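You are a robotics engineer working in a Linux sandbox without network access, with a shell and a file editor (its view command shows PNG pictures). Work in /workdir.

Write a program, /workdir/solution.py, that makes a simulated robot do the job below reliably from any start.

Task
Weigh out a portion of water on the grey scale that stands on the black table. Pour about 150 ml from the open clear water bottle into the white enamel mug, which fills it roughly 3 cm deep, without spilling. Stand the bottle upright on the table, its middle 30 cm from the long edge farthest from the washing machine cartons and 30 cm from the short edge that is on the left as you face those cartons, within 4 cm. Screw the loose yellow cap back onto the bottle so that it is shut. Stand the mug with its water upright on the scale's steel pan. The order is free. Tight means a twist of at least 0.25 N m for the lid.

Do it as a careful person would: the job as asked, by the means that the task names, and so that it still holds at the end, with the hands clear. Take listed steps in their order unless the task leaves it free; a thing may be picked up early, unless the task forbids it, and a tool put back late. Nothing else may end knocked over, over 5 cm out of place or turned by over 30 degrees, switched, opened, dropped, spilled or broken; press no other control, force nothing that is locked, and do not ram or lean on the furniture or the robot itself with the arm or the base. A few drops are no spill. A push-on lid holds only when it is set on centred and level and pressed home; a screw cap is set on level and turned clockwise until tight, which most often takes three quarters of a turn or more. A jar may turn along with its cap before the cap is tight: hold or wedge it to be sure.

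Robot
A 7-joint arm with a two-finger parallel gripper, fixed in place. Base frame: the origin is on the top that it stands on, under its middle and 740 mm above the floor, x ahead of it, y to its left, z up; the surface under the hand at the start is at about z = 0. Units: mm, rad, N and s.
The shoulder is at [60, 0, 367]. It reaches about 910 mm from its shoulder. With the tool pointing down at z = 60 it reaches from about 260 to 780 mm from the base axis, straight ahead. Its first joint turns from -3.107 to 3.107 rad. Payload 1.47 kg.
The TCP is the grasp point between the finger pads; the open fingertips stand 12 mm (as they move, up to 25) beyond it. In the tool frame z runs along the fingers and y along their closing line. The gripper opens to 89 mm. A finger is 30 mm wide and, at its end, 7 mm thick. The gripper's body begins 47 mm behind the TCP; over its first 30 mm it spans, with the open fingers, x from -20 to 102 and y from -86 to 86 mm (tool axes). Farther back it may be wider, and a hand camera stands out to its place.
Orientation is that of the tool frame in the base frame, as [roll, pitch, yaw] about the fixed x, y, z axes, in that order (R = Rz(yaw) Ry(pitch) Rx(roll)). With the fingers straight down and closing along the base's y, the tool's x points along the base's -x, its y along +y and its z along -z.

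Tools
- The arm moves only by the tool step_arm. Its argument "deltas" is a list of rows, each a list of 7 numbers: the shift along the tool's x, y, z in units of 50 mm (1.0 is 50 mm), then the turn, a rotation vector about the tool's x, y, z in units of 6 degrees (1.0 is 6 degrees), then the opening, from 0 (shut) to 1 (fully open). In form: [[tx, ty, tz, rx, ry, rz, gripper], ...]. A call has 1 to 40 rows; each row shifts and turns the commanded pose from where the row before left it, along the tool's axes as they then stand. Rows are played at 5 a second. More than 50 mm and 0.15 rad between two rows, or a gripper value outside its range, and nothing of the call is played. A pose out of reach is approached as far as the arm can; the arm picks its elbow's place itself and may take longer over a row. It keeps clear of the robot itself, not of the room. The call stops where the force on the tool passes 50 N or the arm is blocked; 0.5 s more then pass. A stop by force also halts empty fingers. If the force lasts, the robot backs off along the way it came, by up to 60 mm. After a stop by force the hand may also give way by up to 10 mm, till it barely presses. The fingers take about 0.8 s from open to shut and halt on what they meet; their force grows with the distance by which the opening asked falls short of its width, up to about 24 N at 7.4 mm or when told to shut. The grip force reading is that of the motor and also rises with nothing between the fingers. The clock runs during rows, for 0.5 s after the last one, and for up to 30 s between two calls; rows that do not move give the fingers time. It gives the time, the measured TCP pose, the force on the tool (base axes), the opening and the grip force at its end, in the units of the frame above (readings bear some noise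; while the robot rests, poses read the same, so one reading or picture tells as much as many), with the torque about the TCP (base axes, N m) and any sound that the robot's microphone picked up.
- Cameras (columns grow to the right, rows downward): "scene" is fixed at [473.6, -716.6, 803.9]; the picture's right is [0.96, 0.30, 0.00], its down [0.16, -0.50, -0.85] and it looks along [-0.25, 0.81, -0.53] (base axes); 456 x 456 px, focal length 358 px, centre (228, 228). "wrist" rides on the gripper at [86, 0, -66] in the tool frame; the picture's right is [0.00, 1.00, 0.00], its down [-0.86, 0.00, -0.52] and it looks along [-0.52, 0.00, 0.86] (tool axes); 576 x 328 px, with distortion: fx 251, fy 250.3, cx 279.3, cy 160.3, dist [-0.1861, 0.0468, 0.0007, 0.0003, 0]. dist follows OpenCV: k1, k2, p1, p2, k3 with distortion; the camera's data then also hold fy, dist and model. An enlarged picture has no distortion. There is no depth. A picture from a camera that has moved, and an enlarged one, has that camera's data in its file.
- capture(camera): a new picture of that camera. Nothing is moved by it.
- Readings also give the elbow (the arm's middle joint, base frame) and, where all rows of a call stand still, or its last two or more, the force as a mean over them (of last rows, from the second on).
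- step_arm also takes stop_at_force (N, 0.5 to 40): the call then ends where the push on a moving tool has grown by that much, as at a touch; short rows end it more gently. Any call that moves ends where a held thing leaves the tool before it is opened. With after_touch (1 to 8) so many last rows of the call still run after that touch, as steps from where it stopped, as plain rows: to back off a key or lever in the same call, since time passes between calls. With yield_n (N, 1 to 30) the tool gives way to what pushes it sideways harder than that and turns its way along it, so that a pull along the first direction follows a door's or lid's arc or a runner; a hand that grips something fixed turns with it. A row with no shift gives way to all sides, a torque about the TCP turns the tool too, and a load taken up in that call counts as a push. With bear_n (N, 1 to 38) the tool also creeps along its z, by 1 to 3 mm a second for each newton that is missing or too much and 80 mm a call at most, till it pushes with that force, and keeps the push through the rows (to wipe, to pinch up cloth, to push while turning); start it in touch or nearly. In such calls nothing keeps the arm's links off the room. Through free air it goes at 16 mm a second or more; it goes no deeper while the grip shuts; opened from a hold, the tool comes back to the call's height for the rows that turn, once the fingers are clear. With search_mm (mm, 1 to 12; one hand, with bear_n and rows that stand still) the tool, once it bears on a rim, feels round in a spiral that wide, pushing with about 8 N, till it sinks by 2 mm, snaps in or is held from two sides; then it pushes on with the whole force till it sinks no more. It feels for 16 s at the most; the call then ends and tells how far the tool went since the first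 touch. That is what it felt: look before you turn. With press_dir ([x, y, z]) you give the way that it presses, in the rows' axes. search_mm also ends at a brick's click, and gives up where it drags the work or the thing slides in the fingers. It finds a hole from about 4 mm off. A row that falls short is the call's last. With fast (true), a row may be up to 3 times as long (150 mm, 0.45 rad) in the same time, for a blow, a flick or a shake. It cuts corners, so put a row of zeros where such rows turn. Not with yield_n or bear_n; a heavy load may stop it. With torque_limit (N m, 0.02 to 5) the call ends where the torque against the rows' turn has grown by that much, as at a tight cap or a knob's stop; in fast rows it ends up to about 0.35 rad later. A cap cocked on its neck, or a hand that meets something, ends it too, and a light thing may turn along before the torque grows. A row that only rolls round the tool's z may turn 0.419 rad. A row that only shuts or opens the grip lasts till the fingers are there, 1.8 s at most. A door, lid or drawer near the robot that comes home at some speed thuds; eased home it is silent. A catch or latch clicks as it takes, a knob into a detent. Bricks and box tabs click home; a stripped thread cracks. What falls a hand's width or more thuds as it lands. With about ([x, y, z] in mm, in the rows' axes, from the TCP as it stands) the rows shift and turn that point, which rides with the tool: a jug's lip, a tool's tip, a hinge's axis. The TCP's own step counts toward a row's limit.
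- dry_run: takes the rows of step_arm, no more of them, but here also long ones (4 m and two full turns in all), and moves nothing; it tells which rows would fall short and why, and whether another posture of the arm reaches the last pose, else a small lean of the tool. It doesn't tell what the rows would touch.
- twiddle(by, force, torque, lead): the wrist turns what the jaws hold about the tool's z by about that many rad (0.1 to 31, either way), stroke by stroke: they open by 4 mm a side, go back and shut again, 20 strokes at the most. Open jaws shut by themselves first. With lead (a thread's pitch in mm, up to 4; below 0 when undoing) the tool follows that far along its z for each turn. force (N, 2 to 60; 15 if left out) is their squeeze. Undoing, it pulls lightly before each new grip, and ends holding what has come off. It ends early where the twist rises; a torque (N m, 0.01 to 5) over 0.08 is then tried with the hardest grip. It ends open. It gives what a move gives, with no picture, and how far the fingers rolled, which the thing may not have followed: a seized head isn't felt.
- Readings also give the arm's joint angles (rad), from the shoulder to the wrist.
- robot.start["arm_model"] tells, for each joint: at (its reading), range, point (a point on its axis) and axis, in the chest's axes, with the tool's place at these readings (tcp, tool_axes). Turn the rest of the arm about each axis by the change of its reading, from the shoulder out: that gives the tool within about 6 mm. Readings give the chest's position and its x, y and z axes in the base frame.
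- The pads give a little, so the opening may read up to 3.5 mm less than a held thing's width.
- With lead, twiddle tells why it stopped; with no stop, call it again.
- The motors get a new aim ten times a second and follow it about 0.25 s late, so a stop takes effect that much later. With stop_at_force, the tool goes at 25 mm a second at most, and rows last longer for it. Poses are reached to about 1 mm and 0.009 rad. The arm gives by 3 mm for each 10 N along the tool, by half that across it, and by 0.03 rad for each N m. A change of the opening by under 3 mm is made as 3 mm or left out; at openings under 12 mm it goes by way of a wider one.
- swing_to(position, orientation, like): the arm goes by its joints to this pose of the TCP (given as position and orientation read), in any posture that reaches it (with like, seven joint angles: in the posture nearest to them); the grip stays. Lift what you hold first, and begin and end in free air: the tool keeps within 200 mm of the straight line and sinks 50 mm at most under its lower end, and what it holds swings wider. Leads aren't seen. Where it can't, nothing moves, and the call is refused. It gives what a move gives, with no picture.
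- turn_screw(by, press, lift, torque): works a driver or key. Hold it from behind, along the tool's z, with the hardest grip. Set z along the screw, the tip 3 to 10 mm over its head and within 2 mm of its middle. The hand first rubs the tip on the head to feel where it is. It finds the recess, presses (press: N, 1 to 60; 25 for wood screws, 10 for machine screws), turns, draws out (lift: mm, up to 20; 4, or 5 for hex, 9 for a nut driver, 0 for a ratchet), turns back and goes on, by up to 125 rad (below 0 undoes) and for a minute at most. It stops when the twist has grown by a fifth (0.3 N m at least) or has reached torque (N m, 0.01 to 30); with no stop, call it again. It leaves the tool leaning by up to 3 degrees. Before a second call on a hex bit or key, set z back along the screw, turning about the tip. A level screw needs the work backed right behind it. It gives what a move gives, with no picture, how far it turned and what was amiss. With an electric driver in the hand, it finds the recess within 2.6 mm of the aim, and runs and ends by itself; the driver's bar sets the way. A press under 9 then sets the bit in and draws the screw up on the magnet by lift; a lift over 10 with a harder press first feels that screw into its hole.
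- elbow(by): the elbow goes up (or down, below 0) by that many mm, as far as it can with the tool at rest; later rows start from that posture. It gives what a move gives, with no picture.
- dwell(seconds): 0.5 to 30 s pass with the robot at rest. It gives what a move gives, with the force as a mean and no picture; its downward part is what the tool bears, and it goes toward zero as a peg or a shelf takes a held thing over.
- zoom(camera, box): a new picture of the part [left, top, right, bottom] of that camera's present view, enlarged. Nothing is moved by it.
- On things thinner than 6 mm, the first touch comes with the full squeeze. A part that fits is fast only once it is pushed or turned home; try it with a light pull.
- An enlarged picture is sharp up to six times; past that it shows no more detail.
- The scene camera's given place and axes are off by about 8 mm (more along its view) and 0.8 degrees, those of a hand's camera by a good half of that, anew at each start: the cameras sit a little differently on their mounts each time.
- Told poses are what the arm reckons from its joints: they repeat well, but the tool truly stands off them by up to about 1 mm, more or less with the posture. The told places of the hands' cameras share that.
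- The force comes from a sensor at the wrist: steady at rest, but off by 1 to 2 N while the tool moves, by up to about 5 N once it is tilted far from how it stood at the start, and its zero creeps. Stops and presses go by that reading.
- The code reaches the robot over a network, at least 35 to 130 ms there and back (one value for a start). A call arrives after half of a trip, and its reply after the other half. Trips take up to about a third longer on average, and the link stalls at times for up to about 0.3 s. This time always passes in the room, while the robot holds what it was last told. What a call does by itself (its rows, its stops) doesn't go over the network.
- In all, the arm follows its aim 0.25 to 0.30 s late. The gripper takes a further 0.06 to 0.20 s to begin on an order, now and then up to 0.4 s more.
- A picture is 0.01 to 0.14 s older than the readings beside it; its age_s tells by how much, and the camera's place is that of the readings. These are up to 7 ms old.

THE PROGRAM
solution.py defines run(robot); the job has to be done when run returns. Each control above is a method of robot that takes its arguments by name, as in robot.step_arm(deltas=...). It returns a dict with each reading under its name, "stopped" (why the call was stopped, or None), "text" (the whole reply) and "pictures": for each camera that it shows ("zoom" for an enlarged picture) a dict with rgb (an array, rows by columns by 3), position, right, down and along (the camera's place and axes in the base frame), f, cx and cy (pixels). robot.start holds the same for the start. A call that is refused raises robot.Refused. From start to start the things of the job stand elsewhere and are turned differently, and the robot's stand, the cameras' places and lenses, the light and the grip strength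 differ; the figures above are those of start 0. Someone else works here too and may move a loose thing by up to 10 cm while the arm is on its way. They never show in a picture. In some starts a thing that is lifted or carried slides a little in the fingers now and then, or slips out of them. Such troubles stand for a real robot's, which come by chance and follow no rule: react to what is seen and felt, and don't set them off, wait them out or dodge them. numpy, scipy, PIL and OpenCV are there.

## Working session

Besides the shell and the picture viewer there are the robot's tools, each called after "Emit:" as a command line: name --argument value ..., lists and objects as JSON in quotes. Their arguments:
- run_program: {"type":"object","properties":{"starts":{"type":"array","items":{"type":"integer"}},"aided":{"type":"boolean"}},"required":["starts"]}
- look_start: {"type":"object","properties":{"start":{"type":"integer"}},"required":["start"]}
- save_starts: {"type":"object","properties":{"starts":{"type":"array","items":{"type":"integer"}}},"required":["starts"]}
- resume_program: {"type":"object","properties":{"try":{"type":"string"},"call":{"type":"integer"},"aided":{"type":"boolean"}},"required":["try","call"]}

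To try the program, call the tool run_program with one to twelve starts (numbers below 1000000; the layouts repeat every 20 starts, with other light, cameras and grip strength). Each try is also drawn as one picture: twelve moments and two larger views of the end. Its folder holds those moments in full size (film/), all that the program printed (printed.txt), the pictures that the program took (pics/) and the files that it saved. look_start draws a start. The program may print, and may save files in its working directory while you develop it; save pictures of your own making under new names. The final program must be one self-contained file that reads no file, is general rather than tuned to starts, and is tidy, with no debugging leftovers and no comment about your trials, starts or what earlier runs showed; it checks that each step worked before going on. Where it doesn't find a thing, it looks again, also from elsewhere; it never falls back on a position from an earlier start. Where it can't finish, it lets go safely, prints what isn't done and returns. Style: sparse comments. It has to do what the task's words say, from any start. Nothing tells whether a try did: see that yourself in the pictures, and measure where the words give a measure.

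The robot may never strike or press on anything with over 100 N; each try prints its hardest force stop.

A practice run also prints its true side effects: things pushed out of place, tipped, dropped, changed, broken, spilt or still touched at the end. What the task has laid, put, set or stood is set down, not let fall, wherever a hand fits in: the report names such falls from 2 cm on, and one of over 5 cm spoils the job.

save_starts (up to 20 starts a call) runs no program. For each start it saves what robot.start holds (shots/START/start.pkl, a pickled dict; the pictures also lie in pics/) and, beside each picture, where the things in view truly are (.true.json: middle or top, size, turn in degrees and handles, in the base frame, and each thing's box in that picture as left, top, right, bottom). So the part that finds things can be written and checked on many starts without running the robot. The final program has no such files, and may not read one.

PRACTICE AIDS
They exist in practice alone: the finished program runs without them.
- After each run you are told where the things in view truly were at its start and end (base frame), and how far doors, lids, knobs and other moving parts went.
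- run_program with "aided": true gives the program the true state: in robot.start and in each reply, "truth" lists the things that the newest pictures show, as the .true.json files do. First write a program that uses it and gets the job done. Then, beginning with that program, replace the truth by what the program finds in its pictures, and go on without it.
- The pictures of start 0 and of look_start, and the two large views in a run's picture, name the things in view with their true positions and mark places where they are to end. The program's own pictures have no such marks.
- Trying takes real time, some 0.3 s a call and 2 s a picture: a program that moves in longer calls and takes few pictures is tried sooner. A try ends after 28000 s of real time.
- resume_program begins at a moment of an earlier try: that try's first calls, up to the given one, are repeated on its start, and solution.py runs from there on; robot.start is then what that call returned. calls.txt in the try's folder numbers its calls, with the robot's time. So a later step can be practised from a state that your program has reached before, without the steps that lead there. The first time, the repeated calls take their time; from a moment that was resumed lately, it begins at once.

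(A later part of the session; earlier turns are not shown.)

View /workdir/dev/m_scene_12.png

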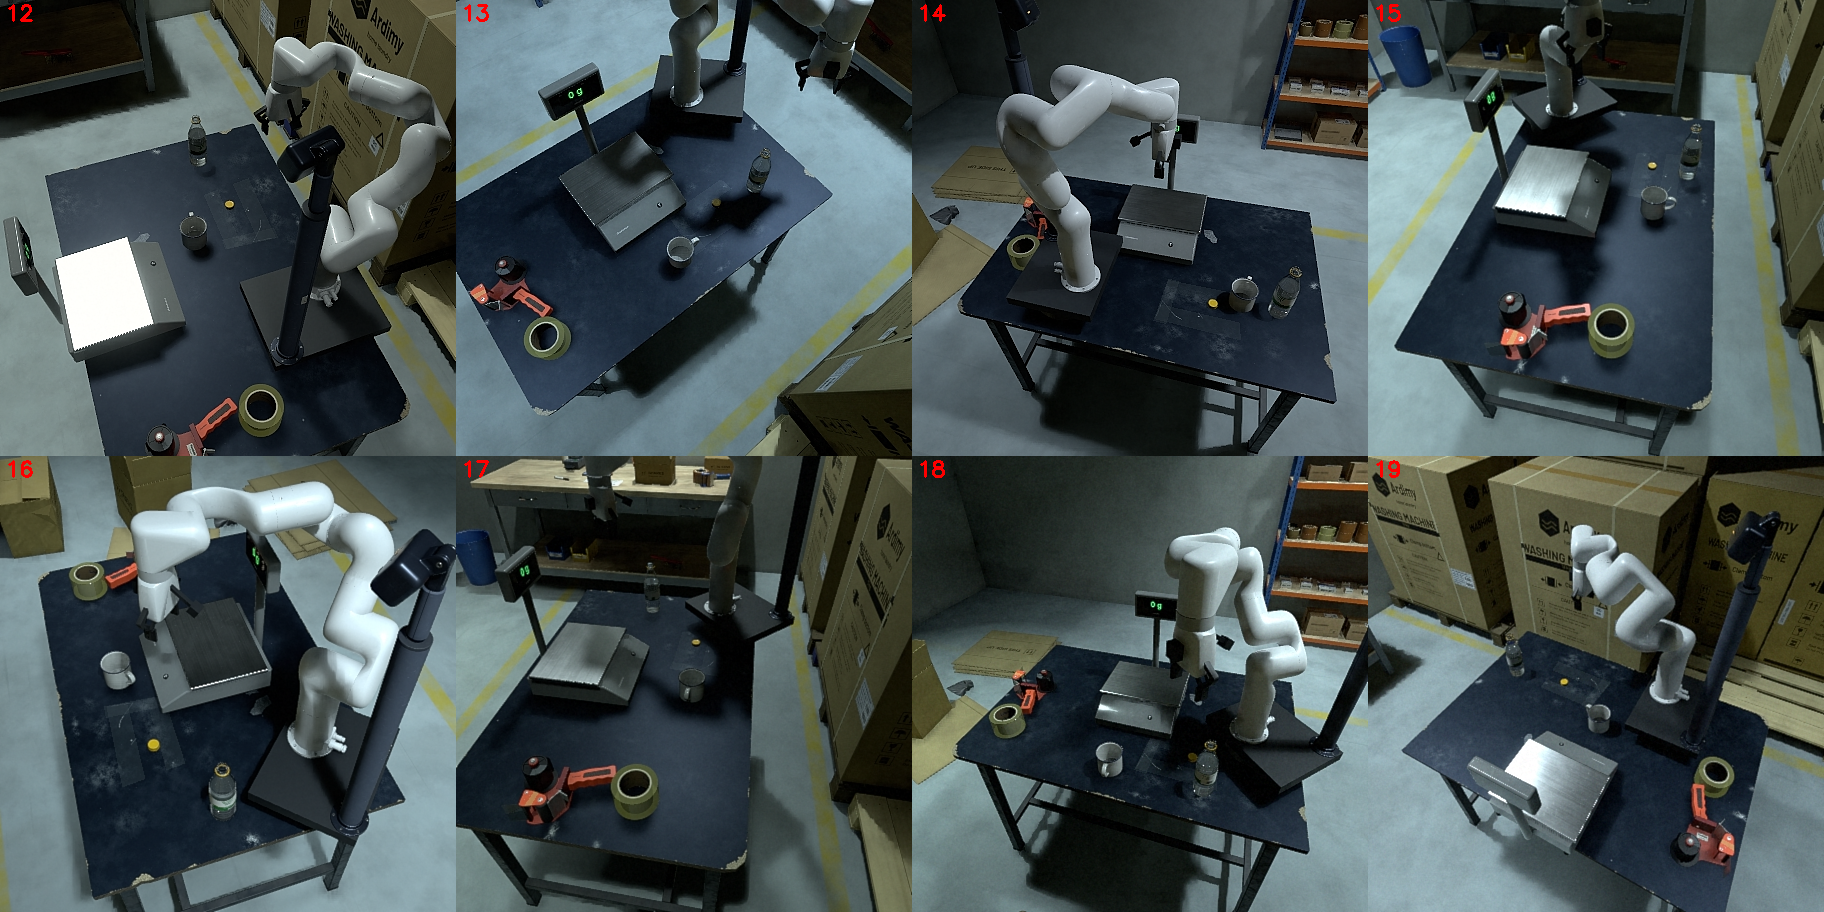

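View /workdir/dev/m_wrist_12.png

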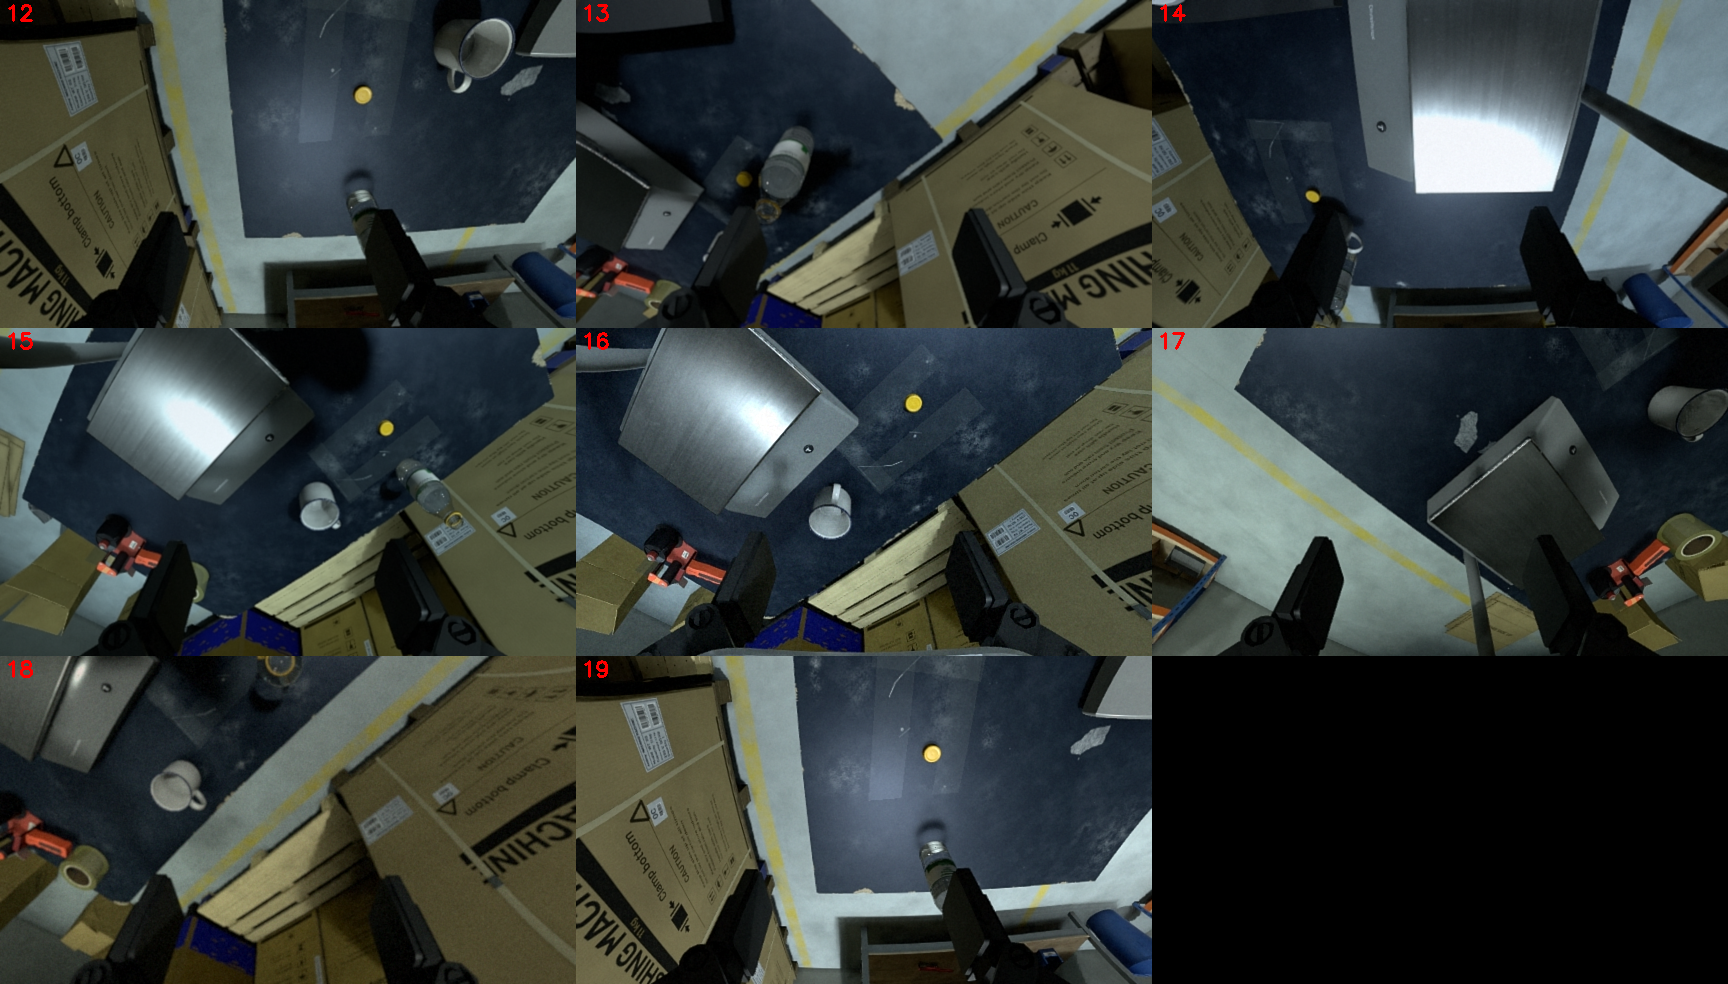

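```bash
cd /workdir; cat > dev/base0.py <<'E'
import numpy as np, time, pickle
from scipy.spatial.transform import Rotation as Rot
def RofO(o): return Rot.from_euler('xyz',o).as_matrix()
def OofR(R): return Rot.from_matrix(R).as_euler('xyz').tolist()
def unit(v): v=np.asarray(v,float); return v/np.linalg.norm(v)
def Rz(a): return Rot.from_rotvec([0,0,a]).as_matrix()
def frame(z,x):
    z=unit(z); x=np.asarray(x,float); x=unit(x-z*(x@z)); return np.column_stack([x,np.cross(z,x),z])
def down(yaw): return frame([0,0,-1],[-np.cos(yaw),-np.sin(yaw),0])
class Arm:
    def __init__(s,robot):
        s.r=robot; s.g=1.0; s.take(robot.start)
    def take(s,o):
        s.o=o
        if 'position' in o:
            s.p=np.array(o['position'],float); s.R=RofO(o['orientation'])
        return o
    def rows(s,poses,v=40,w=0.12,g=None):
        g=s.g if g is None else g
        p,R=s.p,s.R; out=[]
        for p1,R1 in poses:
            p1=np.asarray(p1,float); R1=R if R1 is None else R1
            rv=Rot.from_matrix(R.T@R1).as_rotvec()
            n=max(1,int(np.ceil(max(np.linalg.norm(p1-p)/v,np.linalg.norm(rv)/w))))
            Rk=R
            for k in range(n):
                out.append(list(Rk.T@(p1-p)/n/50)+list(np.degrees(rv/n)/6)+[g])
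                Rk=Rk@Rot.from_rotvec(rv/n).as_matrix()
            p,R=p1,R1
        return [[float(x) for x in r] for r in out]
    def go(s,p,R=None,v=40,w=0.12,**kw): return s.path([(p,R)],v,w,**kw)
    def path(s,poses,v=40,w=0.12,**kw):
        rows=s.rows(poses,v,w)
        for i in range(0,len(rows),40):
            o=s.take(s.r.step_arm(deltas=rows[i:i+40],**kw))
            if o['stopped']: print('STOP',o['stopped']); break
        return o
    def grip(s,g,n=1):
        s.g=g; return s.take(s.r.step_arm(deltas=[[0,0,0,0,0,0,g]]*n))
def truth(o):
    return {t['name']:t for t in o.get('truth',[])}
def project(c,P):
    d=np.asarray(P,float)-c['position']; x=d@c['right']/(d@c['along']); y=d@c['down']/(d@c['along'])
    if 'dist' in c:
        k1,k2,p1,p2,k3=c['dist']; r2=x*x+y*y; k=1+k1*r2+k2*r2*r2
        x,y=x*k+2*p1*x*y+p2*(r2+2*x*x), y*k+p1*(r2+2*y*y)+2*p2*x*y
    return np.array([c['cx']+c['f']*x,c['cy']+c.get('fy',c['f'])*y])
E
cat > dev/e1.py <<'E'
def run(robot):
    A=Arm(robot); print(robot.start.keys()); print(robot.start['truth'])
    o=robot.zoom(camera='scene',box=[320,230,400,310]); print(o['text']); print({k:v for k,v in o['pictures']['zoom'].items() if k!='rgb'}, o['pictures']['zoom']['rgb'].shape)
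    o=robot.zoom(camera='scene',box=[240,110,320,190])
    o=A.go([420,77,260],down(0)); print(o['text'],o.keys(),o['pictures'].keys())
    o=robot.capture(camera='wrist'); print(o['text'],o.keys())
    o=robot.zoom(camera='wrist',box=[180,0,380,114]); print({k:v for k,v in o['pictures']['zoom'].items() if k!='rgb'}, o['pictures']['zoom']['rgb'].shape)
    o=robot.dwell(seconds=2); print(o['text'])
    o=A.go([490,120,120],down(0)); print(o['text'])
    o=robot.capture(camera='wrist')
    o=A.go([490,120,300],down(0)); 
    o=A.go([573,250,300],down(0)); print(o['text'])
    o=robot.capture(camera='wrist')
    o=robot.dry_run(deltas=[[0,0,-20,0,0,0,1]]); print(o)
    o=robot.dry_run(deltas=[[0,0,1,0,0,0,1]]); print(o)
E
cat dev/base0.py dev/e1.py > solution.py
```

```text
(no output)
```

Emit:
run_program --starts '[0]' --aided true

```text
start 0: the program ran to its end; ended at 9 s after 13 calls; force stops 0; side effects: none; picture: runs/003_start0/film.png
truly, at the start (base frame, mm): water bottle middle [573.0, 250.0, 107.0], turned -31.0 degrees; enamel mug middle [370.0, 77.0, 40.0], turned 83.0 degrees; shop scale pan top [250.0, 407.0, 105.0], turned 0.0 degrees; lid middle [490.0, 120.0, 7.0], turned 180.0 degrees
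truly, at the end (base frame, mm): water bottle middle [573.0, 250.0, 107.0], turned -31.0 degrees; enamel mug middle [370.0, 77.0, 40.0], turned 83.0 degrees; shop scale pan top [250.0, 407.0, 105.0], turned 0.0 degrees; lid middle [490.0, 120.0, 7.0], turned 180.0 degrees; shop scale middle [250.0, 387.0, 210.0], turned 0.0 degrees
truly, parts that move: shop scale tare button slides from 0 (shut) to 2 (open) mm: -0 at the start, -0 to -0 on the way, -0 at the end
angles: [-1.573, -1.161, 1.744, 2.215, 1.326, 1.199, 2.58]
elbow: [112.1, 272.1, 476.0]
joints allow a turn about the tool's z of: [0.524, -6.283]
chest position: [-0.1, 0.1, 367.0]
chest axes: [[1.0, 0.0, 0.0], [0.0, 1.0, 0.0], [0.0, 0.0, 1.0]]
clock: 9.2
position: [574.1, 250.1, 300.3]
orientation: [-3.142, -0.002, 3.139]
contact_force: [0.5, -0.4, -0.2]
wrist_torque: [0.05, 0.04, 0.0]
gripper_width: 88.8
grasp_force: 0.0
joint angles: [-1.723, -1.049, 1.585, 1.569, 1.047, 1.56, 3.0]
elbow: [150.0, 243.0, 513.0]
joints allow a turn about the tool's z of: [0.0, -6.283]
chest position: [-0.1, 0.1, 367.0]
chest axes: [[1.0, 0.0, 0.0], [0.0, 1.0, 0.0], [0.0, 0.0, 1.0]]
{'stopped': None, 'text': 'would fall short: row 1 (row 1: joint 7 at its end (1 is at the shoulder); short by 816.0 mm and 0.0 rad; no clear posture reaches the last pose from here)', 'would fall short': 'row 1 (row 1: joint 7 at its end (1 is at the shoulder); short by 816.0 mm and 0.0 rad; no clear posture reaches the last pose from here)', 'truth': [{'name': 'water bottle', 'centre': [573.0, 250.0, 107.0], 'size': [64.0, 64.0, 213.0], 'yaw': -31.0, 'tilt': 0, 'foot_top_z': [0.0, 213.0]}, {'name': 'enamel mug', 'centre': [370.0, 77.0, 40.0], 'size': [118.0, 86.0, 80.0], 'yaw': 83.0, 'tilt': 0, 'foot_top_z': [0.0, 80.0], 'handles': [[376.0, 133.0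, 51.0]]}, {'name': 'shop scale pan', 'top': [250.0, 407.0, 105.0], 'size': [296.0, 220.0], 'yaw': 0.0}, {'name': 'lid', 'centre': [490.0, 120.0, 7.0], 'size': [32.0, 32.0, 13.0], 'yaw': 180.0, 'tilt': 0, 'foot_top_z': [0.0, 13.0]}, {'name': 'shop scale', 'centre': [250.0, 387.0, 210.0], 'size': [320.0, 360.0, 420.0], 'yaw': 0.0, 'tilt': 0, 'foot_top_z': [0.0, 420.0]}], 'pictures': {}}
{'stopped': None, 'text': 'every row is in reach', 'every row is in reach': '', 'truth': [{'name': 'water bottle', 'centre': [573.0, 250.0, 107.0], 'size': [64.0, 64.0, 213.0], 'yaw': -31.0, 'tilt': 0, 'foot_top_z': [0.0, 213.0]}, {'name': 'enamel mug', 'centre': [370.0, 77.0, 40.0], 'size': [118.0, 86.0, 80.0], 'yaw': 83.0, 'tilt': 0, 'foot_top_z': [0.0, 80.0], 'handles': [[376.0, 133.0, 51.0]]}, {'name': 'shop scale pan', 'top': [250.0, 407.0, 105.0], 'size': [296.0, 220.0], 'yaw': 0.0}, {'name': 'lid', 'centre': [490.0, 120.0, 7.0], 'size': [32.0, 32.0, 13.0], 'yaw': 180.0, 'tilt': 0, 'foot_top_z': [0.0, 13.0]}, {'name': 'shop scale', 'centre': [250.0, 387.0, 210.0], 'size': [320.0, 360.0, 420.0], 'yaw': 0.0, 'tilt': 0, 'foot_top_z': [0.0, 420.0]}], 'pictures': {}}
```

```bash
cd /workdir; ls -R runs/003_start0; cut -c1-400 runs/003_start0/printed.txt | head -70; cat runs/003_start0/calls.txt | cut -c1-200
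```

```text
runs/003_start0:
calls.txt
film
film.png
pics
printed.txt
solution.py

runs/003_start0/film:
00_0s.png
01_0s.png
02_0s.png
03_6s.png
04_6s.png
05_6s.png
06_6s.png
07_6s.png
08_6s.png
09_9s.png
10_9s.png
11_9s.png

runs/003_start0/pics:
000_scene.json
000_scene.png
000_wrist.json
000_wrist.png
001_zoom.json
001_zoom.png
002_zoom.json
002_zoom.png
004_wrist.json
004_wrist.png
005_zoom.json
005_zoom.png
009_wrist.json
009_wrist.png
012_wrist.json
012_wrist.png
dict_keys(['stopped', 'text', 'clock', 'position', 'orientation', 'contact_force', 'wrist_torque', 'gripper_width', 'grasp_force', 'joint angles', 'elbow', 'chest position', 'chest axes', 'truth', 'pictures', 'arm_model'])
[{'name': 'water bottle', 'centre': [573.0, 250.0, 107.0], 'size': [64.0, 64.0, 213.0], 'yaw': -31.0, 'tilt': 0, 'foot_top_z': [0.0, 213.0]}, {'name': 'enamel mug', 'centre': [370.0, 77.0, 40.0], 'size': [118.0, 86.0, 80.0], 'yaw': 83.0, 'tilt': 0, 'foot_top_z': [0.0, 80.0], 'handles': [[376.0, 133.0, 51.0]]}, {'name': 'shop scale pan', 'top': [250.0, 407.0, 105.0], 'size': [296.0, 220.0], 'yaw': 
5.70 times; it has an f, cx and cy of its own
{'position': array([ 473.6, -716.6,  803.9]), 'right': array([0.9553, 0.2957, 0.    ]), 'down': array([ 0.1559, -0.5038, -0.8496]), 'along': array([-0.2512,  0.8117, -0.5274]), 'f': 2039.1, 'cx': -524.4, 'cy': -11.4, 'age_s': 0.036} (456, 456, 3)
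clock: 1.8
position: [419.2, 76.8, 259.7]
orientation: [-3.14, 0.0, 3.14]
contact_force: [0.0, 0.3, 0.2]
wrist_torque: [-0.04, 0.01, 0.0]
gripper_width: 88.8
grasp_force: 0.1
joint angles: [-1.267, -1.087, 1.232, 2.419, 1.005, 1.415, 2.559]
elbow: [31.9, 255.1, 518.9]
joints allow a turn about the tool's z of: [0.524, -6.283]
chest position: [-0.1, 0.1, 367.0]
chest axes: [[1.0, 0.0, 0.0], [0.0, 1.0, 0.0], [0.0, 0.0, 1.0]] dict_keys(['stopped', 'text', 'clock', 'position', 'orientation', 'contact_force', 'wrist_torque', 'gripper_width', 'grasp_force', 'joint angles', 'elbow', "joints allow a turn about the tool's z of", 'chest position', 'chest axes', 'truth', 'pictures']) dict_keys([])
taken dict_keys(['stopped', 'text', 'taken', 'truth', 'pictures'])
{'position': array([332.5,  77.3, 325.6]), 'right': array([ 3.0e-04,  1.0e+00, -2.3e-03]), 'down': array([0.856 , 0.0009, 0.5169]), 'along': array([ 0.5169, -0.0022, -0.856 ]), 'f': 610.5, 'cx': 286.1, 'cy': 439.9, 'age_s': 0.042} (326, 576, 3)
clock: 4.5
position: [419.3, 76.8, 260.1]
orientation: [-3.141, 0.0, -3.142]
contact_force: [0.1, -0.2, 0.0]
mean force: [0.14, -0.1, -0.05]
wrist_torque: [0.02, 0.02, 0.0]
gripper_width: 88.8
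grasp_force: 0.0
joint angles: [-1.267, -1.086, 1.232, 2.419, 1.005, 1.415, 2.557]
elbow: [32.0, 254.1, 518.9]
chest position: [-0.1, 0.1, 367.0]
chest axes: [[1.0, 0.0, 0.0], [0.0, 1.0, 0.0], [0.0, 0.0, 1.0]]
clock: 6.1
position: [490.9, 121.4, 120.4]
orientation: [3.142, -0.004, -3.141]
contact_force: [0.0, -0.2, 0.1]
wrist_torque: [0.03, -0.01, 0.0]
gripper_width: 88.8
grasp_force: 0.1
joint angles: [-1.573, -1.161, 1.744, 2.215, 1.326, 1.199, 2.58]
elbow: [112.1, 272.1, 476.0]
joints allow a turn about the tool's z of: [0.524, -6.283]
chest position: [-0.1, 0.1, 367.0]
chest axes: [[1.0, 0.0, 0.0], [0.0, 1.0, 0.0], [0.0, 0.0, 1.0]]
clock: 9.2
position: [574.1, 250.1, 300.3]
orientation: [-3.142, -0.002, 3.139]
contact_force: [0.5, -0.4, -0.2]
wrist_torque: [0.05, 0.04, 0.0]
gripper_width: 88.8
grasp_force: 0.0
joint angles: [-1.723, -1.049, 1.585, 1.569, 1.047, 1.56, 3.0]
elbow: [150.0, 243.0, 513.0]
joints allow a turn about the tool's z of: [0.0, -6.283]
chest position: [-0.1, 0.1, 367.0]
chest axes: [[1.0, 0.0, 0.0], [0.0, 1.0, 0.0], [0.0, 0.0, 1.0]]
{'stopped': None, 'text': 'would fall short: row 1 (row 1: joint 7 at its end (1 is at the shoulder); short by 816.0 mm and 0.0 rad; no clear posture reaches the last pose from here)', 'would fall short': 'row 1 (row 1: joint 7 at its end (1 is at the shoulder); short by 816.0 mm and 0.0 rad; no clear posture reaches the last pose from here)', 'truth': [{'name': 'water bottle', 'centre': [573.0, 2
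{'stopped': None, 'text': 'every row is in reach', 'every row is in reach': '', 'truth': [{'name': 'water bottle', 'centre': [573.0, 250.0, 107.0], 'size': [64.0, 64.0, 213.0], 'yaw': -31.0, 'tilt': 0, 'foot_top_z': [0.0, 213.0]}, {'name': 'enamel mug', 'centre': [370.0, 77.0, 40.0], 'size': [118.0, 86.0, 80.0], 'yaw': 83.0, 'tilt': 0, 'foot_top_z': [0.0, 80.0], 'handles': [[376.0, 133.0, 51.0]]},
1 0.1 s zoom
2 0.1 s zoom
3 1.8 s step_arm
4 1.9 s capture
5 1.9 s zoom
6 4.5 s dwell
7 6.1 s step_arm
8 6.2 s capture
9 7.8 s step_arm
10 9.2 s step_arm
11 9.3 s capture
12 9.4 s dry_run
13 9.4 s dry_run
```

```bash
cd /workdir; cat > dev/mk.py <<'E'
import sys, cv2, numpy as np
# mk.py out cols files...
out,cols=sys.argv[1],int(sys.argv[2]); ims=[cv2.imread(f) for f in sys.argv[3:]]
H=max(i.shape[0] for i in ims); W=max(i.shape[1] for i in ims)
ims=[cv2.copyMakeBorder(i,0,H-i.shape[0],0,W-i.shape[1],cv2.BORDER_CONSTANT) for i in ims]
while len(ims)%cols: ims.append(np.zeros_like(ims[0]))
cv2.imwrite(out,np.vstack([np.hstack(ims[r:r+cols]) for r in range(0,len(ims),cols)]))
E
P=runs/003_start0/pics; python3 dev/mk.py dev/v.png 3 $P/001_zoom.png $P/002_zoom.png $P/004_wrist.png $P/005_zoom.png $P/009_wrist.png $P/012_wrist.png
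```

```text
(no output)
```

View /workdir/dev/v.png

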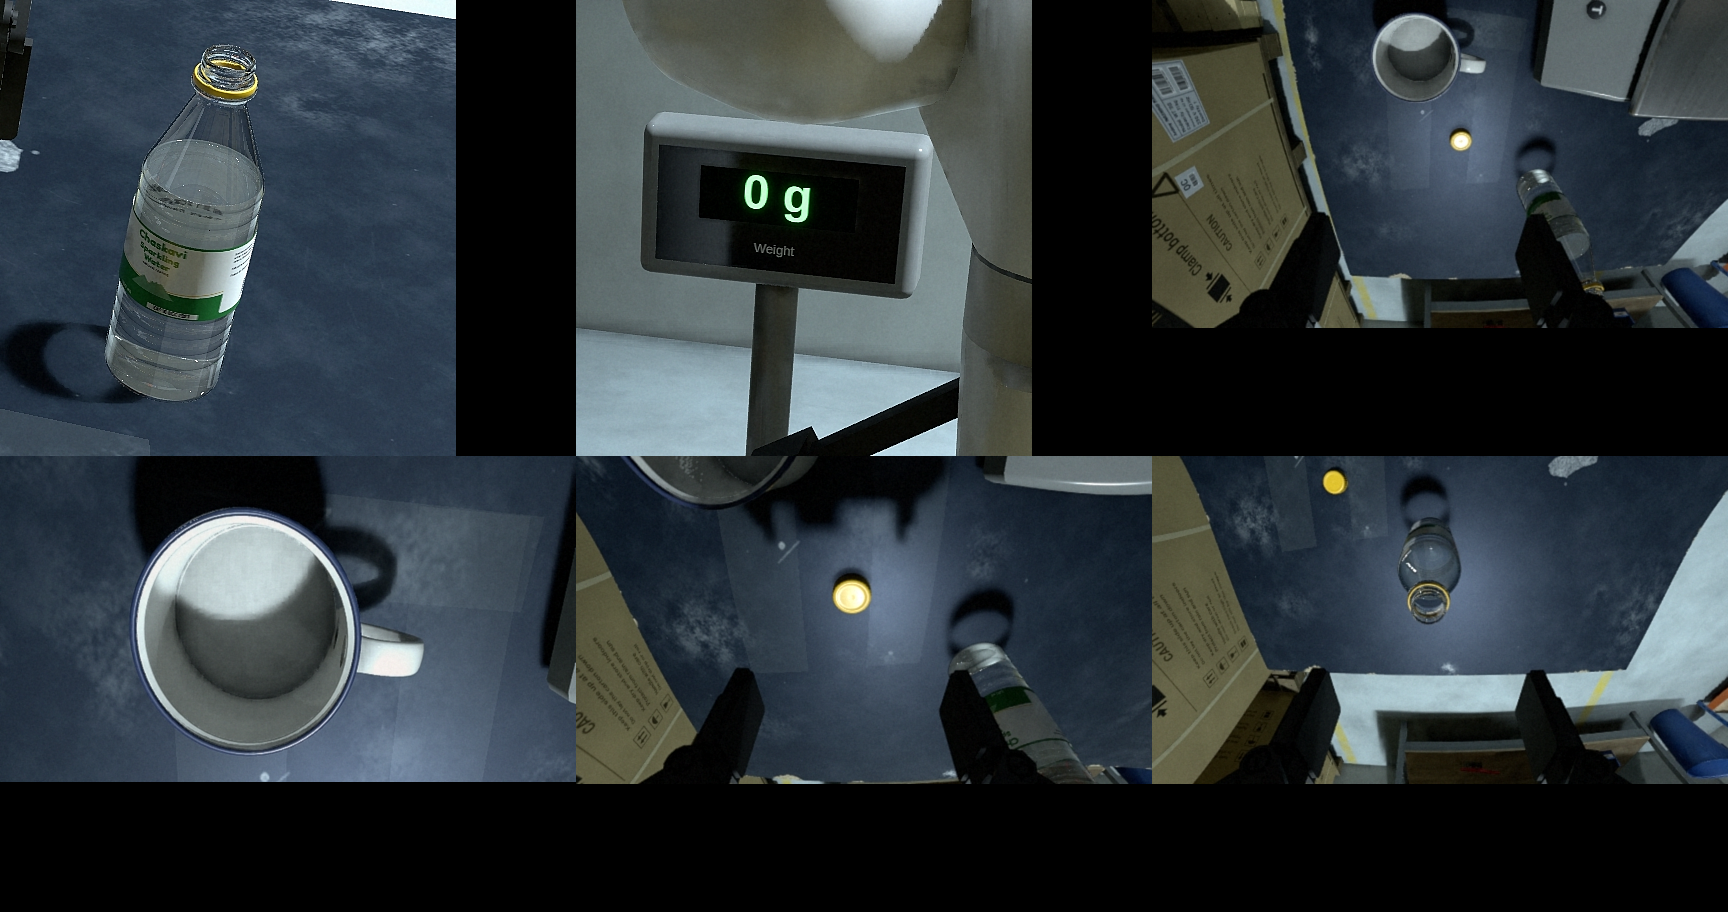

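View /workdir/runs/003_start0/film.png

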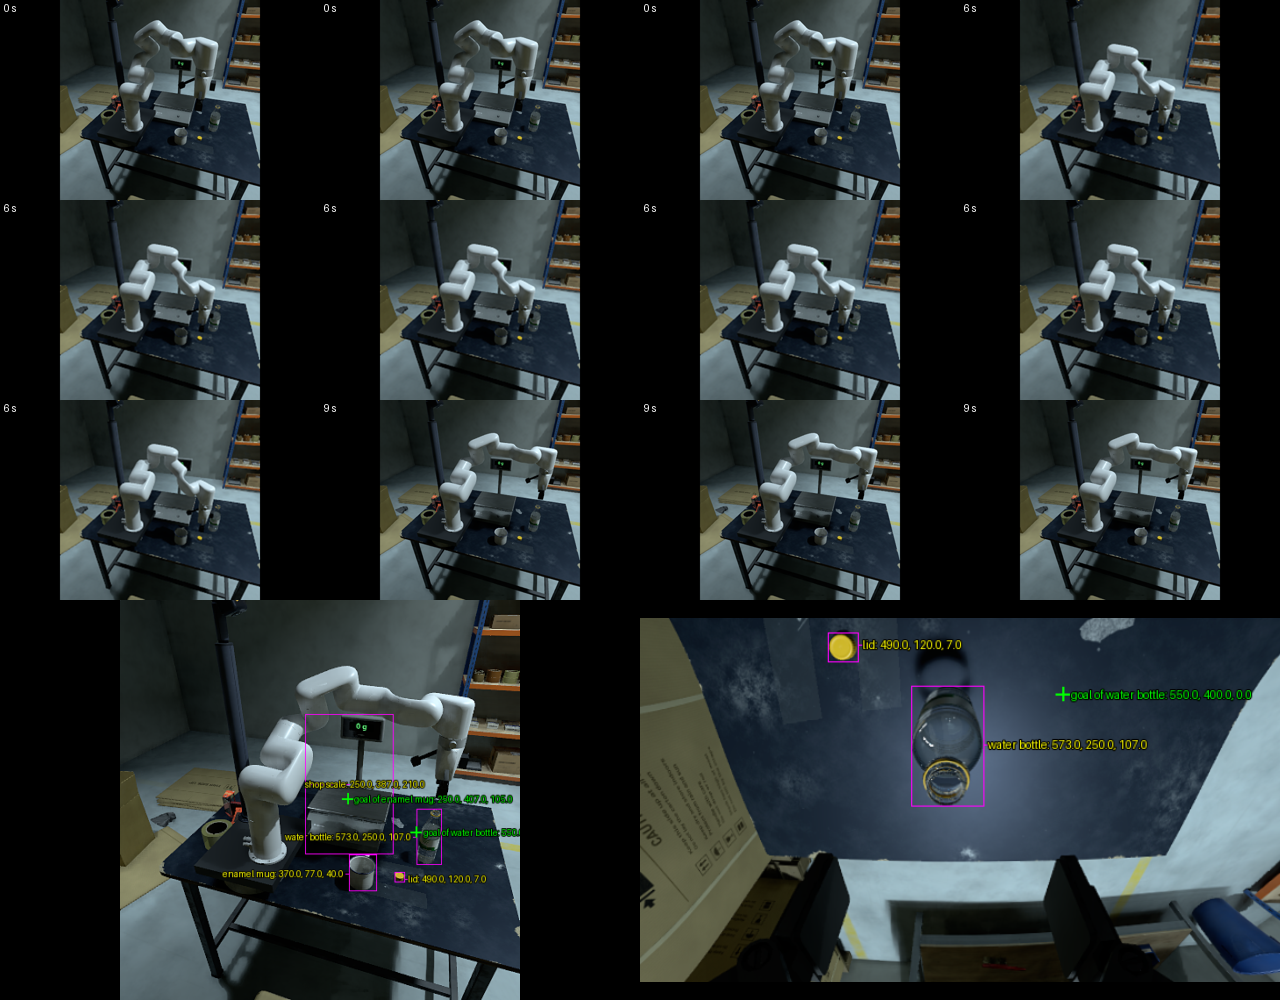

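Emit:
look_start --start 2

```text
clock: 0.0
position: [223.9, -368.2, 431.4]
orientation: [3.14, 0.0, 3.142]
contact_force: [0.0, 0.0, 0.0]
wrist_torque: [0.0, 0.0, 0.0]
gripper_width: 88.8
grasp_force: 0.1
joint angles: [-1.246, -0.257, 0.082, 2.007, 0.021, 1.391, 1.97]
elbow: [56.1, 24.0, 664.1]
chest position: [0.1, 0.1, 366.9]
chest axes: [[1.0, 0.0, 0.0], [0.0, 1.0, 0.0], [0.0, 0.0, 1.0]]
pictures: runs/004_start2/pics/000_scene.png, runs/004_start2/pics/000_wrist.png
```

Emit:
look_start --start 5

```text
clock: 0.0
position: [434.0, 13.3, 363.3]
orientation: [-3.141, 0.002, -3.142]
contact_force: [0.0, 0.0, 0.0]
wrist_torque: [0.0, 0.0, 0.0]
gripper_width: 88.8
grasp_force: 0.0
joint angles: [1.41, -0.864, -1.016, 2.227, -0.705, 1.491, -2.473]
elbow: [71.9, -209.1, 578.0]
chest position: [0.1, -0.0, 367.0]
chest axes: [[1.0, 0.0004, 0.0], [-0.0004, 1.0, 0.0], [0.0, 0.0, 1.0]]
pictures: runs/005_start5/pics/000_scene.png, runs/005_start5/pics/000_wrist.png
```

Emit:
look_start --start 7

```text
clock: 0.0
position: [478.2, -4.6, 438.2]
orientation: [-3.142, 0.002, 3.14]
contact_force: [0.0, 0.0, 0.0]
wrist_torque: [0.0, 0.0, 0.0]
gripper_width: 88.9
grasp_force: 0.0
joint angles: [1.47, -0.66, -1.075, 1.904, -0.569, 1.587, -2.651]
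elbow: [90.0, -164.0, 614.0]
chest position: [0.0, 0.0, 367.0]
chest axes: [[1.0, 0.0004, 0.0], [-0.0004, 1.0, 0.0], [0.0, 0.0, 1.0]]
pictures: runs/006_start7/pics/000_scene.png, runs/006_start7/pics/000_wrist.png
```

Emit:
look_start --start 8

```text
clock: 0.0
position: [347.5, 320.1, 443.7]
orientation: [-3.142, 0.0, 3.14]
contact_force: [0.0, 0.0, 0.0]
wrist_torque: [0.0, 0.0, 0.0]
gripper_width: 88.8
grasp_force: 0.0
joint angles: [0.744, -0.164, 0.086, 1.883, 0.014, 1.422, -2.313]
elbow: [60.1, 6.1, 665.0]
chest position: [0.1, 0.1, 367.0]
chest axes: [[1.0, -0.0002, 0.0], [0.0002, 1.0, 0.0], [0.0, 0.0, 1.0]]
pictures: runs/007_start8/pics/000_scene.png, runs/007_start8/pics/000_wrist.png
```

Emit:
look_start --start 9

```text
clock: 0.0
position: [400.7, 231.7, 394.0]
orientation: [3.142, 0.0, -3.14]
contact_force: [0.0, 0.0, 0.0]
wrist_torque: [0.0, 0.0, 0.0]
gripper_width: 88.8
grasp_force: 0.1
joint angles: [0.848, -0.232, -0.225, 2.086, -0.054, 1.283, -2.498]
elbow: [56.8, -20.9, 664.0]
chest position: [0.1, -0.2, 367.0]
chest axes: [[1.0, 0.0, 0.0], [0.0, 1.0, 0.0], [0.0, 0.0, 1.0]]
pictures: runs/008_start9/pics/000_scene.png, runs/008_start9/pics/000_wrist.png
```

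Emit:
look_start --start 13

```text
clock: 0.0
position: [228.4, 404.8, 366.5]
orientation: [3.141, 0.0, -3.142]
contact_force: [0.0, 0.0, 0.0]
wrist_torque: [0.0, 0.0, 0.0]
gripper_width: 88.9
grasp_force: 0.1
joint angles: [1.021, -0.127, 0.148, 2.066, 0.021, 1.203, -1.981]
elbow: [60.9, 16.0, 664.0]
chest position: [0.1, 0.1, 367.0]
chest axes: [[1.0, 0.0, 0.0], [0.0, 1.0, 0.0], [0.0, 0.0, 1.0]]
pictures: runs/009_start13/pics/000_scene.png, runs/009_start13/pics/000_wrist.png
```

Emit:
look_start --start 16

```text
clock: 0.0
position: [445.2, 54.3, 393.1]
orientation: [3.142, 0.0, 3.139]
contact_force: [0.0, 0.0, 0.0]
wrist_torque: [0.0, 0.0, 0.0]
gripper_width: 88.9
grasp_force: 0.1
joint angles: [1.487, -0.735, -1.002, 2.121, -0.602, 1.491, -2.457]
elbow: [90.0, -178.2, 604.0]
chest position: [0.2, -0.0, 367.0]
chest axes: [[1.0, 0.0004, 0.0], [-0.0004, 1.0, 0.0], [0.0, 0.0, 1.0]]
pictures: runs/010_start16/pics/000_scene.png, runs/010_start16/pics/000_wrist.png
```

Emit:
look_start --start 17

```text
clock: 0.0
position: [390.7, -247.2, 399.6]
orientation: [3.141, 0.002, -3.141]
contact_force: [0.0, 0.0, 0.0]
wrist_torque: [0.0, 0.0, 0.0]
gripper_width: 88.7
grasp_force: 0.0
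joint angles: [-0.862, -0.229, 0.197, 2.068, 0.047, 1.297, 2.459]
elbow: [57.0, 19.0, 663.8]
chest position: [0.1, -0.2, 367.0]
chest axes: [[1.0, 0.0, 0.0], [0.0, 1.0, 0.0], [0.0, 0.0, 1.0]]
pictures: runs/011_start17/pics/000_scene.png, runs/011_start17/pics/000_wrist.png
```

Emit:
look_start --start 18

```text
clock: 0.0
position: [387.0, 60.5, 452.2]
orientation: [-3.142, 0.0, -3.142]
contact_force: [0.0, 0.0, 0.0]
wrist_torque: [0.0, 0.0, 0.0]
gripper_width: 88.8
grasp_force: 0.0
joint angles: [1.377, -0.808, -0.752, 2.107, -0.52, 1.674, -2.396]
elbow: [59.0, -188.9, 596.9]
chest position: [-0.1, -0.1, 367.1]
chest axes: [[1.0, 0.0, 0.0], [0.0, 1.0, 0.0], [0.0, 0.0, 1.0]]
pictures: runs/012_start18/pics/000_scene.png, runs/012_start18/pics/000_wrist.png
```

```bash
cd /workdir; python3 dev/mk.py dev/v.png 3 runs/0{04,05,06,07,08,09,10,11,12}_*/pics/000_scene.png
```

```text
(no output)
```

View /workdir/dev/v.png

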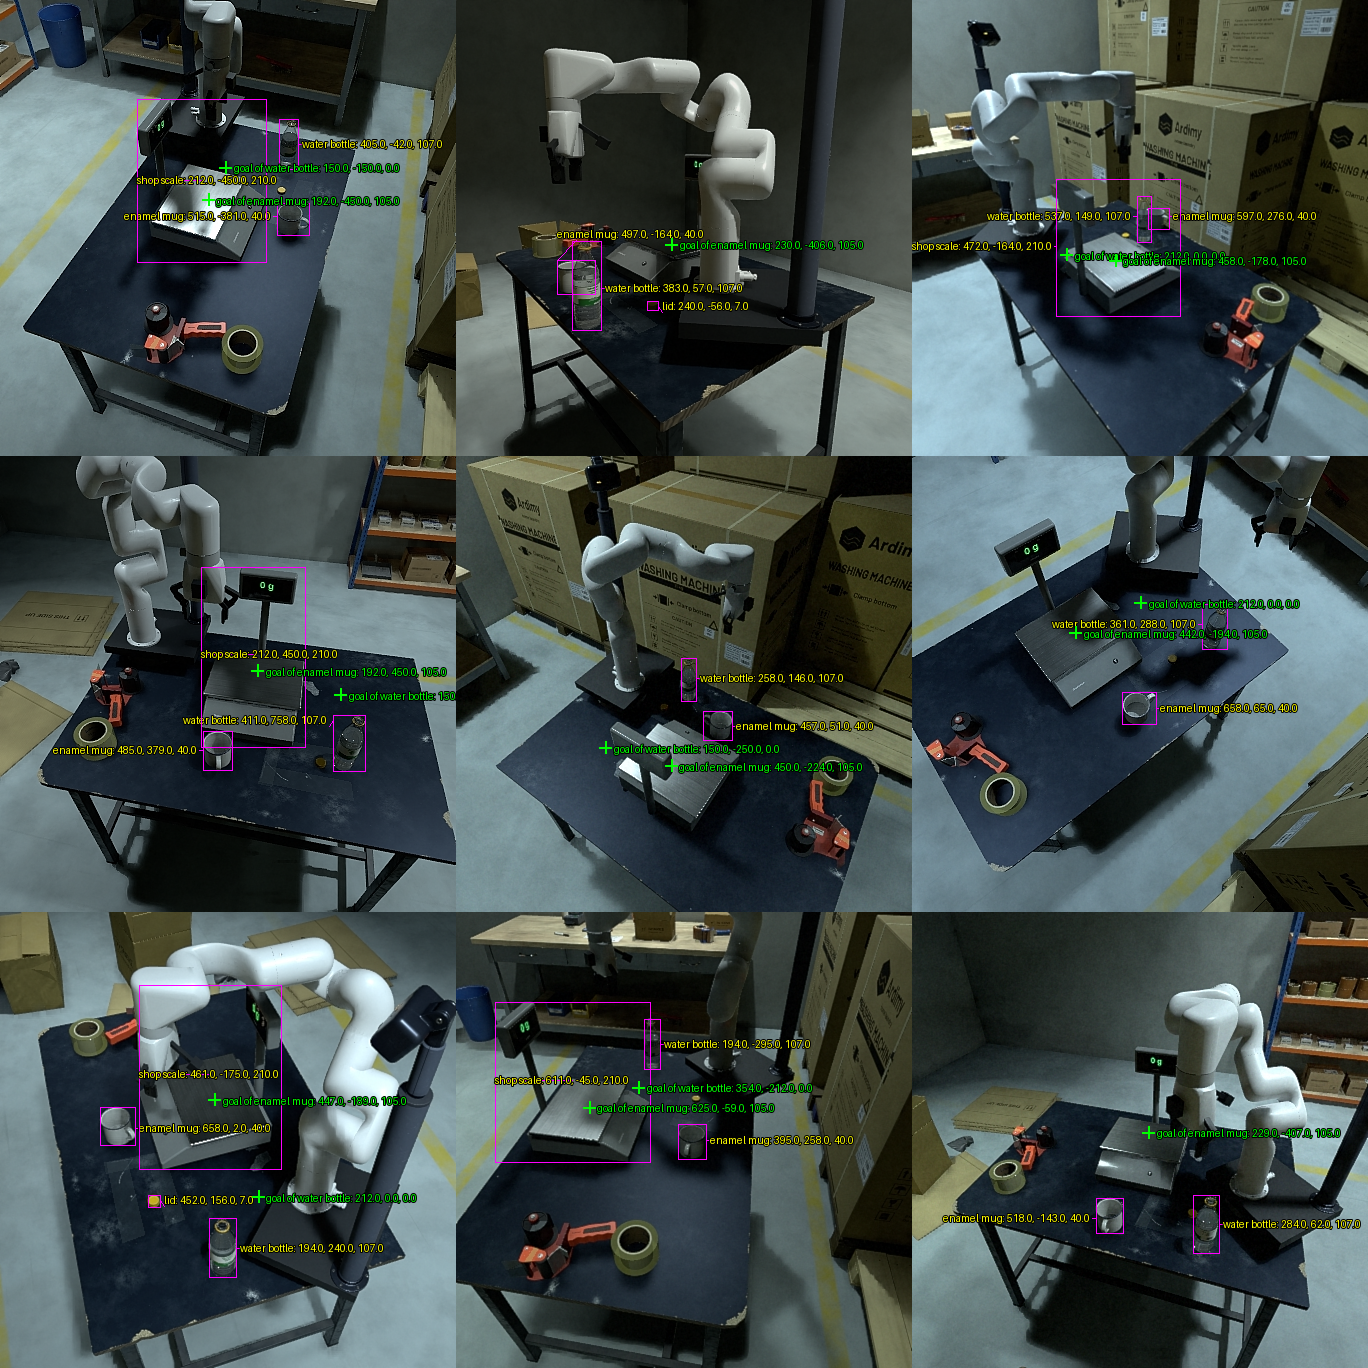

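```bash
cd /workdir; cat > dev/kin0.py <<'E'
class Kin:
    def __init__(s,m,chest=(0,0,367.)):
        s.at=np.array(m['at']); s.lo,s.hi=np.array(m['range']).T
        s.pt=np.array(m['point'])+chest; s.ax=np.array(m['axis']); s.ax/=np.linalg.norm(s.ax,axis=1)[:,None]
        s.tcp=np.array(m['tcp'])+chest; s.R0=Rot.from_matrix(np.array(m['tool_axes']).T).as_matrix()
        s.K=np.array([np.cross(np.eye(3),a) for a in s.ax]); s.K2=s.K@s.K
    def fk(s,q):
        d=np.asarray(q)-s.at
        E=np.eye(3)+np.sin(d)[:,None,None]*s.K+(1-np.cos(d))[:,None,None]*s.K2
        R=np.eye(3); t=np.zeros(3); P=np.empty((7,3)); A=np.empty((7,3))
        for i in range(7):
            P[i]=R@s.pt[i]+t; A[i]=R@s.ax[i]
            R=R@E[i]; t=P[i]-R@s.pt[i]
        return R@s.tcp+t,R@s.R0,P,A
    def jac(s,q):
        p,R,P,A=s.fk(q)
        return p,R,np.vstack([np.cross(A,p-P).T/300,A.T])
    def ik(s,q,p1,R1,n=60,pull=None):
        q=np.array(q,float)
        for k in range(n):
            p,R,J=s.jac(q)
            e=np.r_[(p1-p)/300,Rot.from_matrix(R1@R.T).as_rotvec()]
            Jp=J.T@np.linalg.inv(J@J.T+1e-5*np.eye(6))
            dq=Jp@e
            if pull is not None and k<n-8: dq+=(np.eye(7)-Jp@J)@(pull-q)*0.5
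            elif np.abs(e).max()<1e-4: break
            q=np.clip(q+dq*min(1,0.3/(np.abs(dq).max()+1e-9)),s.lo,s.hi)
        return q,np.abs(e).max()
E
cat > dev/t1.py <<'E'
exec(open('dev/base0.py').read()); exec(open('dev/kin0.py').read())
np.set_printoptions(precision=3,suppress=True)
S=[pickle.load(open(f'shots/{i}/start.pkl','rb')) for i in range(20)]
K=Kin(S[0]['arm_model'])
for s in S[:6]:
    p,R,P,A=K.fk(s['joint angles']); print(p-s['position'],Rot.from_matrix(R.T@RofO(s['orientation'])).as_rotvec(),P[3]-s['elbow'])
p,R,P,A=K.fk(np.zeros(7)); print(p,R,P,A)
q=np.array(S[0]['joint angles']); p=np.array(S[0]['position'])
for p1,qq in (([420,77,260],[-1.267, -1.087, 1.232, 2.419, 1.005, 1.415, 2.559]),([490,120,120],[-1.573, -1.161, 1.744, 2.215, 1.326, 1.199, 2.58])):
    for t in np.linspace(0,1,20): q,e=K.ik(q,p+(p1-p)*t,down(0))
    print(q,qq); q=np.array(qq); p=np.array(p1,float)
E
python3 dev/t1.py
```

```text
[-0.081  0.436  0.165] [ 0.002 -0.     0.002] [ 0.254 -0.104  0.609]
[0.619 0.109 0.329] [-0.001  0.002 -0.001] [-0.283  0.628  0.351]
[ 0.33  -0.303  0.362] [-0.001 -0.     0.001] [ 0.361 -0.08  -0.374]
[ 0.406 -0.021 -0.351] [-0.001 -0.    -0.001] [ 0.214  0.368 -0.199]
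[0.266 0.22  0.488] [ 0.001  0.001 -0.   ] [-0.095 -0.368  0.277]
[-0.203 -0.424  0.048] [ 0.001 -0.002  0.   ] [-0.557 -0.258  0.362]
[ -40.892    0.072 1249.327] [[-1. -0.  0.]
 [ 0. -1.  0.]
 [ 0.  0.  1.]] [[  60.       0.     367.   ]
 [  60.       0.     367.   ]
 [  59.996   -0.043  660.001]
 [ 112.583   -0.035  660.03 ]
 [  35.111   -0.077 1002.476]
 [  35.111   -0.077 1002.476]
 [ -40.892   -0.    1099.527]] [[ 0.  0.  1.]
 [ 0.  1.  0.]
 [-0. -0.  1.]
 [ 0.  1.  0.]
 [ 0. -0.  1.]
 [ 0.  1.  0.]
 [ 0.  0.  1.]]
[-1.274 -1.094  1.233  2.416  1.012  1.422  2.553] [-1.267, -1.087, 1.232, 2.419, 1.005, 1.415, 2.559]
[-1.57  -1.155  1.746  2.223  1.327  1.19   2.575] [-1.573, -1.161, 1.744, 2.215, 1.326, 1.199, 2.58]
```

```bash
cd /workdir; cat > dev/common.py <<'E'
import json, cv2
exec(open('/workdir/dev/base0.py').read()); exec(open('/workdir/dev/kin0.py').read())
np.set_printoptions(precision=2,suppress=True,linewidth=160)
S=[pickle.load(open(f'/workdir/shots/{i}/start.pkl','rb')) for i in range(20)]
def TR(i):
    T={}
    for c in ('scene','wrist'):
        for t in json.load(open(f'/workdir/shots/{i}/pics/000_{c}.true.json'))['things']: T[t['name']]=t
    return T
def loadpic(f):
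    c=json.load(open(f.replace('.png','.json'))); c={k:(np.array(v) if isinstance(v,list) else v) for k,v in c.items()}
    c['rgb']=cv2.imread(f)[...,::-1].copy(); return c
def proj(c,P):
    P=np.asarray(P,float); d=P-c['position']; w=np.maximum(d@c['along'],1e-3); x=d@c['right']/w; y=d@c['down']/w
    if 'dist' in c:
        k1,k2,p1,p2,k3=c['dist']; r2=x*x+y*y; k=1+k1*r2+k2*r2*r2
        x,y=x*k+2*p1*x*y+p2*(r2+2*x*x), y*k+p1*(r2+2*y*y)+2*p2*x*y
    return np.stack([c['cx']+c['f']*x,c['cy']+c.get('fy',c['f'])*y],-1)
def rect(c,z,x0,x1,y0,y1,res,gamma=0.6,grid=100):
    X,Y=np.meshgrid(np.arange(x0,x1,res),np.arange(y1,y0,-res))
    uv=proj(c,np.dstack([X,Y,np.full(X.shape,z)])).astype(np.float32)
    im=cv2.remap(c['rgb'],uv[...,0],uv[...,1],cv2.INTER_LINEAR)
    im=(255*(im/255.)**gamma).astype(np.uint8)
    for x in range(int(np.ceil(x0/grid))*grid,x1,grid):
        for y in range(int(np.ceil(y0/grid))*grid,y1,grid):
            cv2.circle(im,(int((x-x0)/res),int((y1-y)/res)),3 if x==0 and y==0 else 1,(255,0,0),-1)
    return im
def save(f,im): cv2.imwrite(f,np.ascontiguousarray(im[...,::-1]))
E
cat > dev/t2.py <<'E'
exec(open('dev/common.py').read())
a=np.hstack([rect(S[i]['pictures']['scene'],100,-300,300,-300,300,1.5) for i in (1,13,16,12)])
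b=np.hstack([rect(S[i]['pictures']['scene'],-740,-600,1400,-1500,500,5,grid=200) for i in (19,4,12,11)])
save('dev/v.png',np.vstack([a,b]))
E
python3 dev/t2.py
```

```text
(no output)
```

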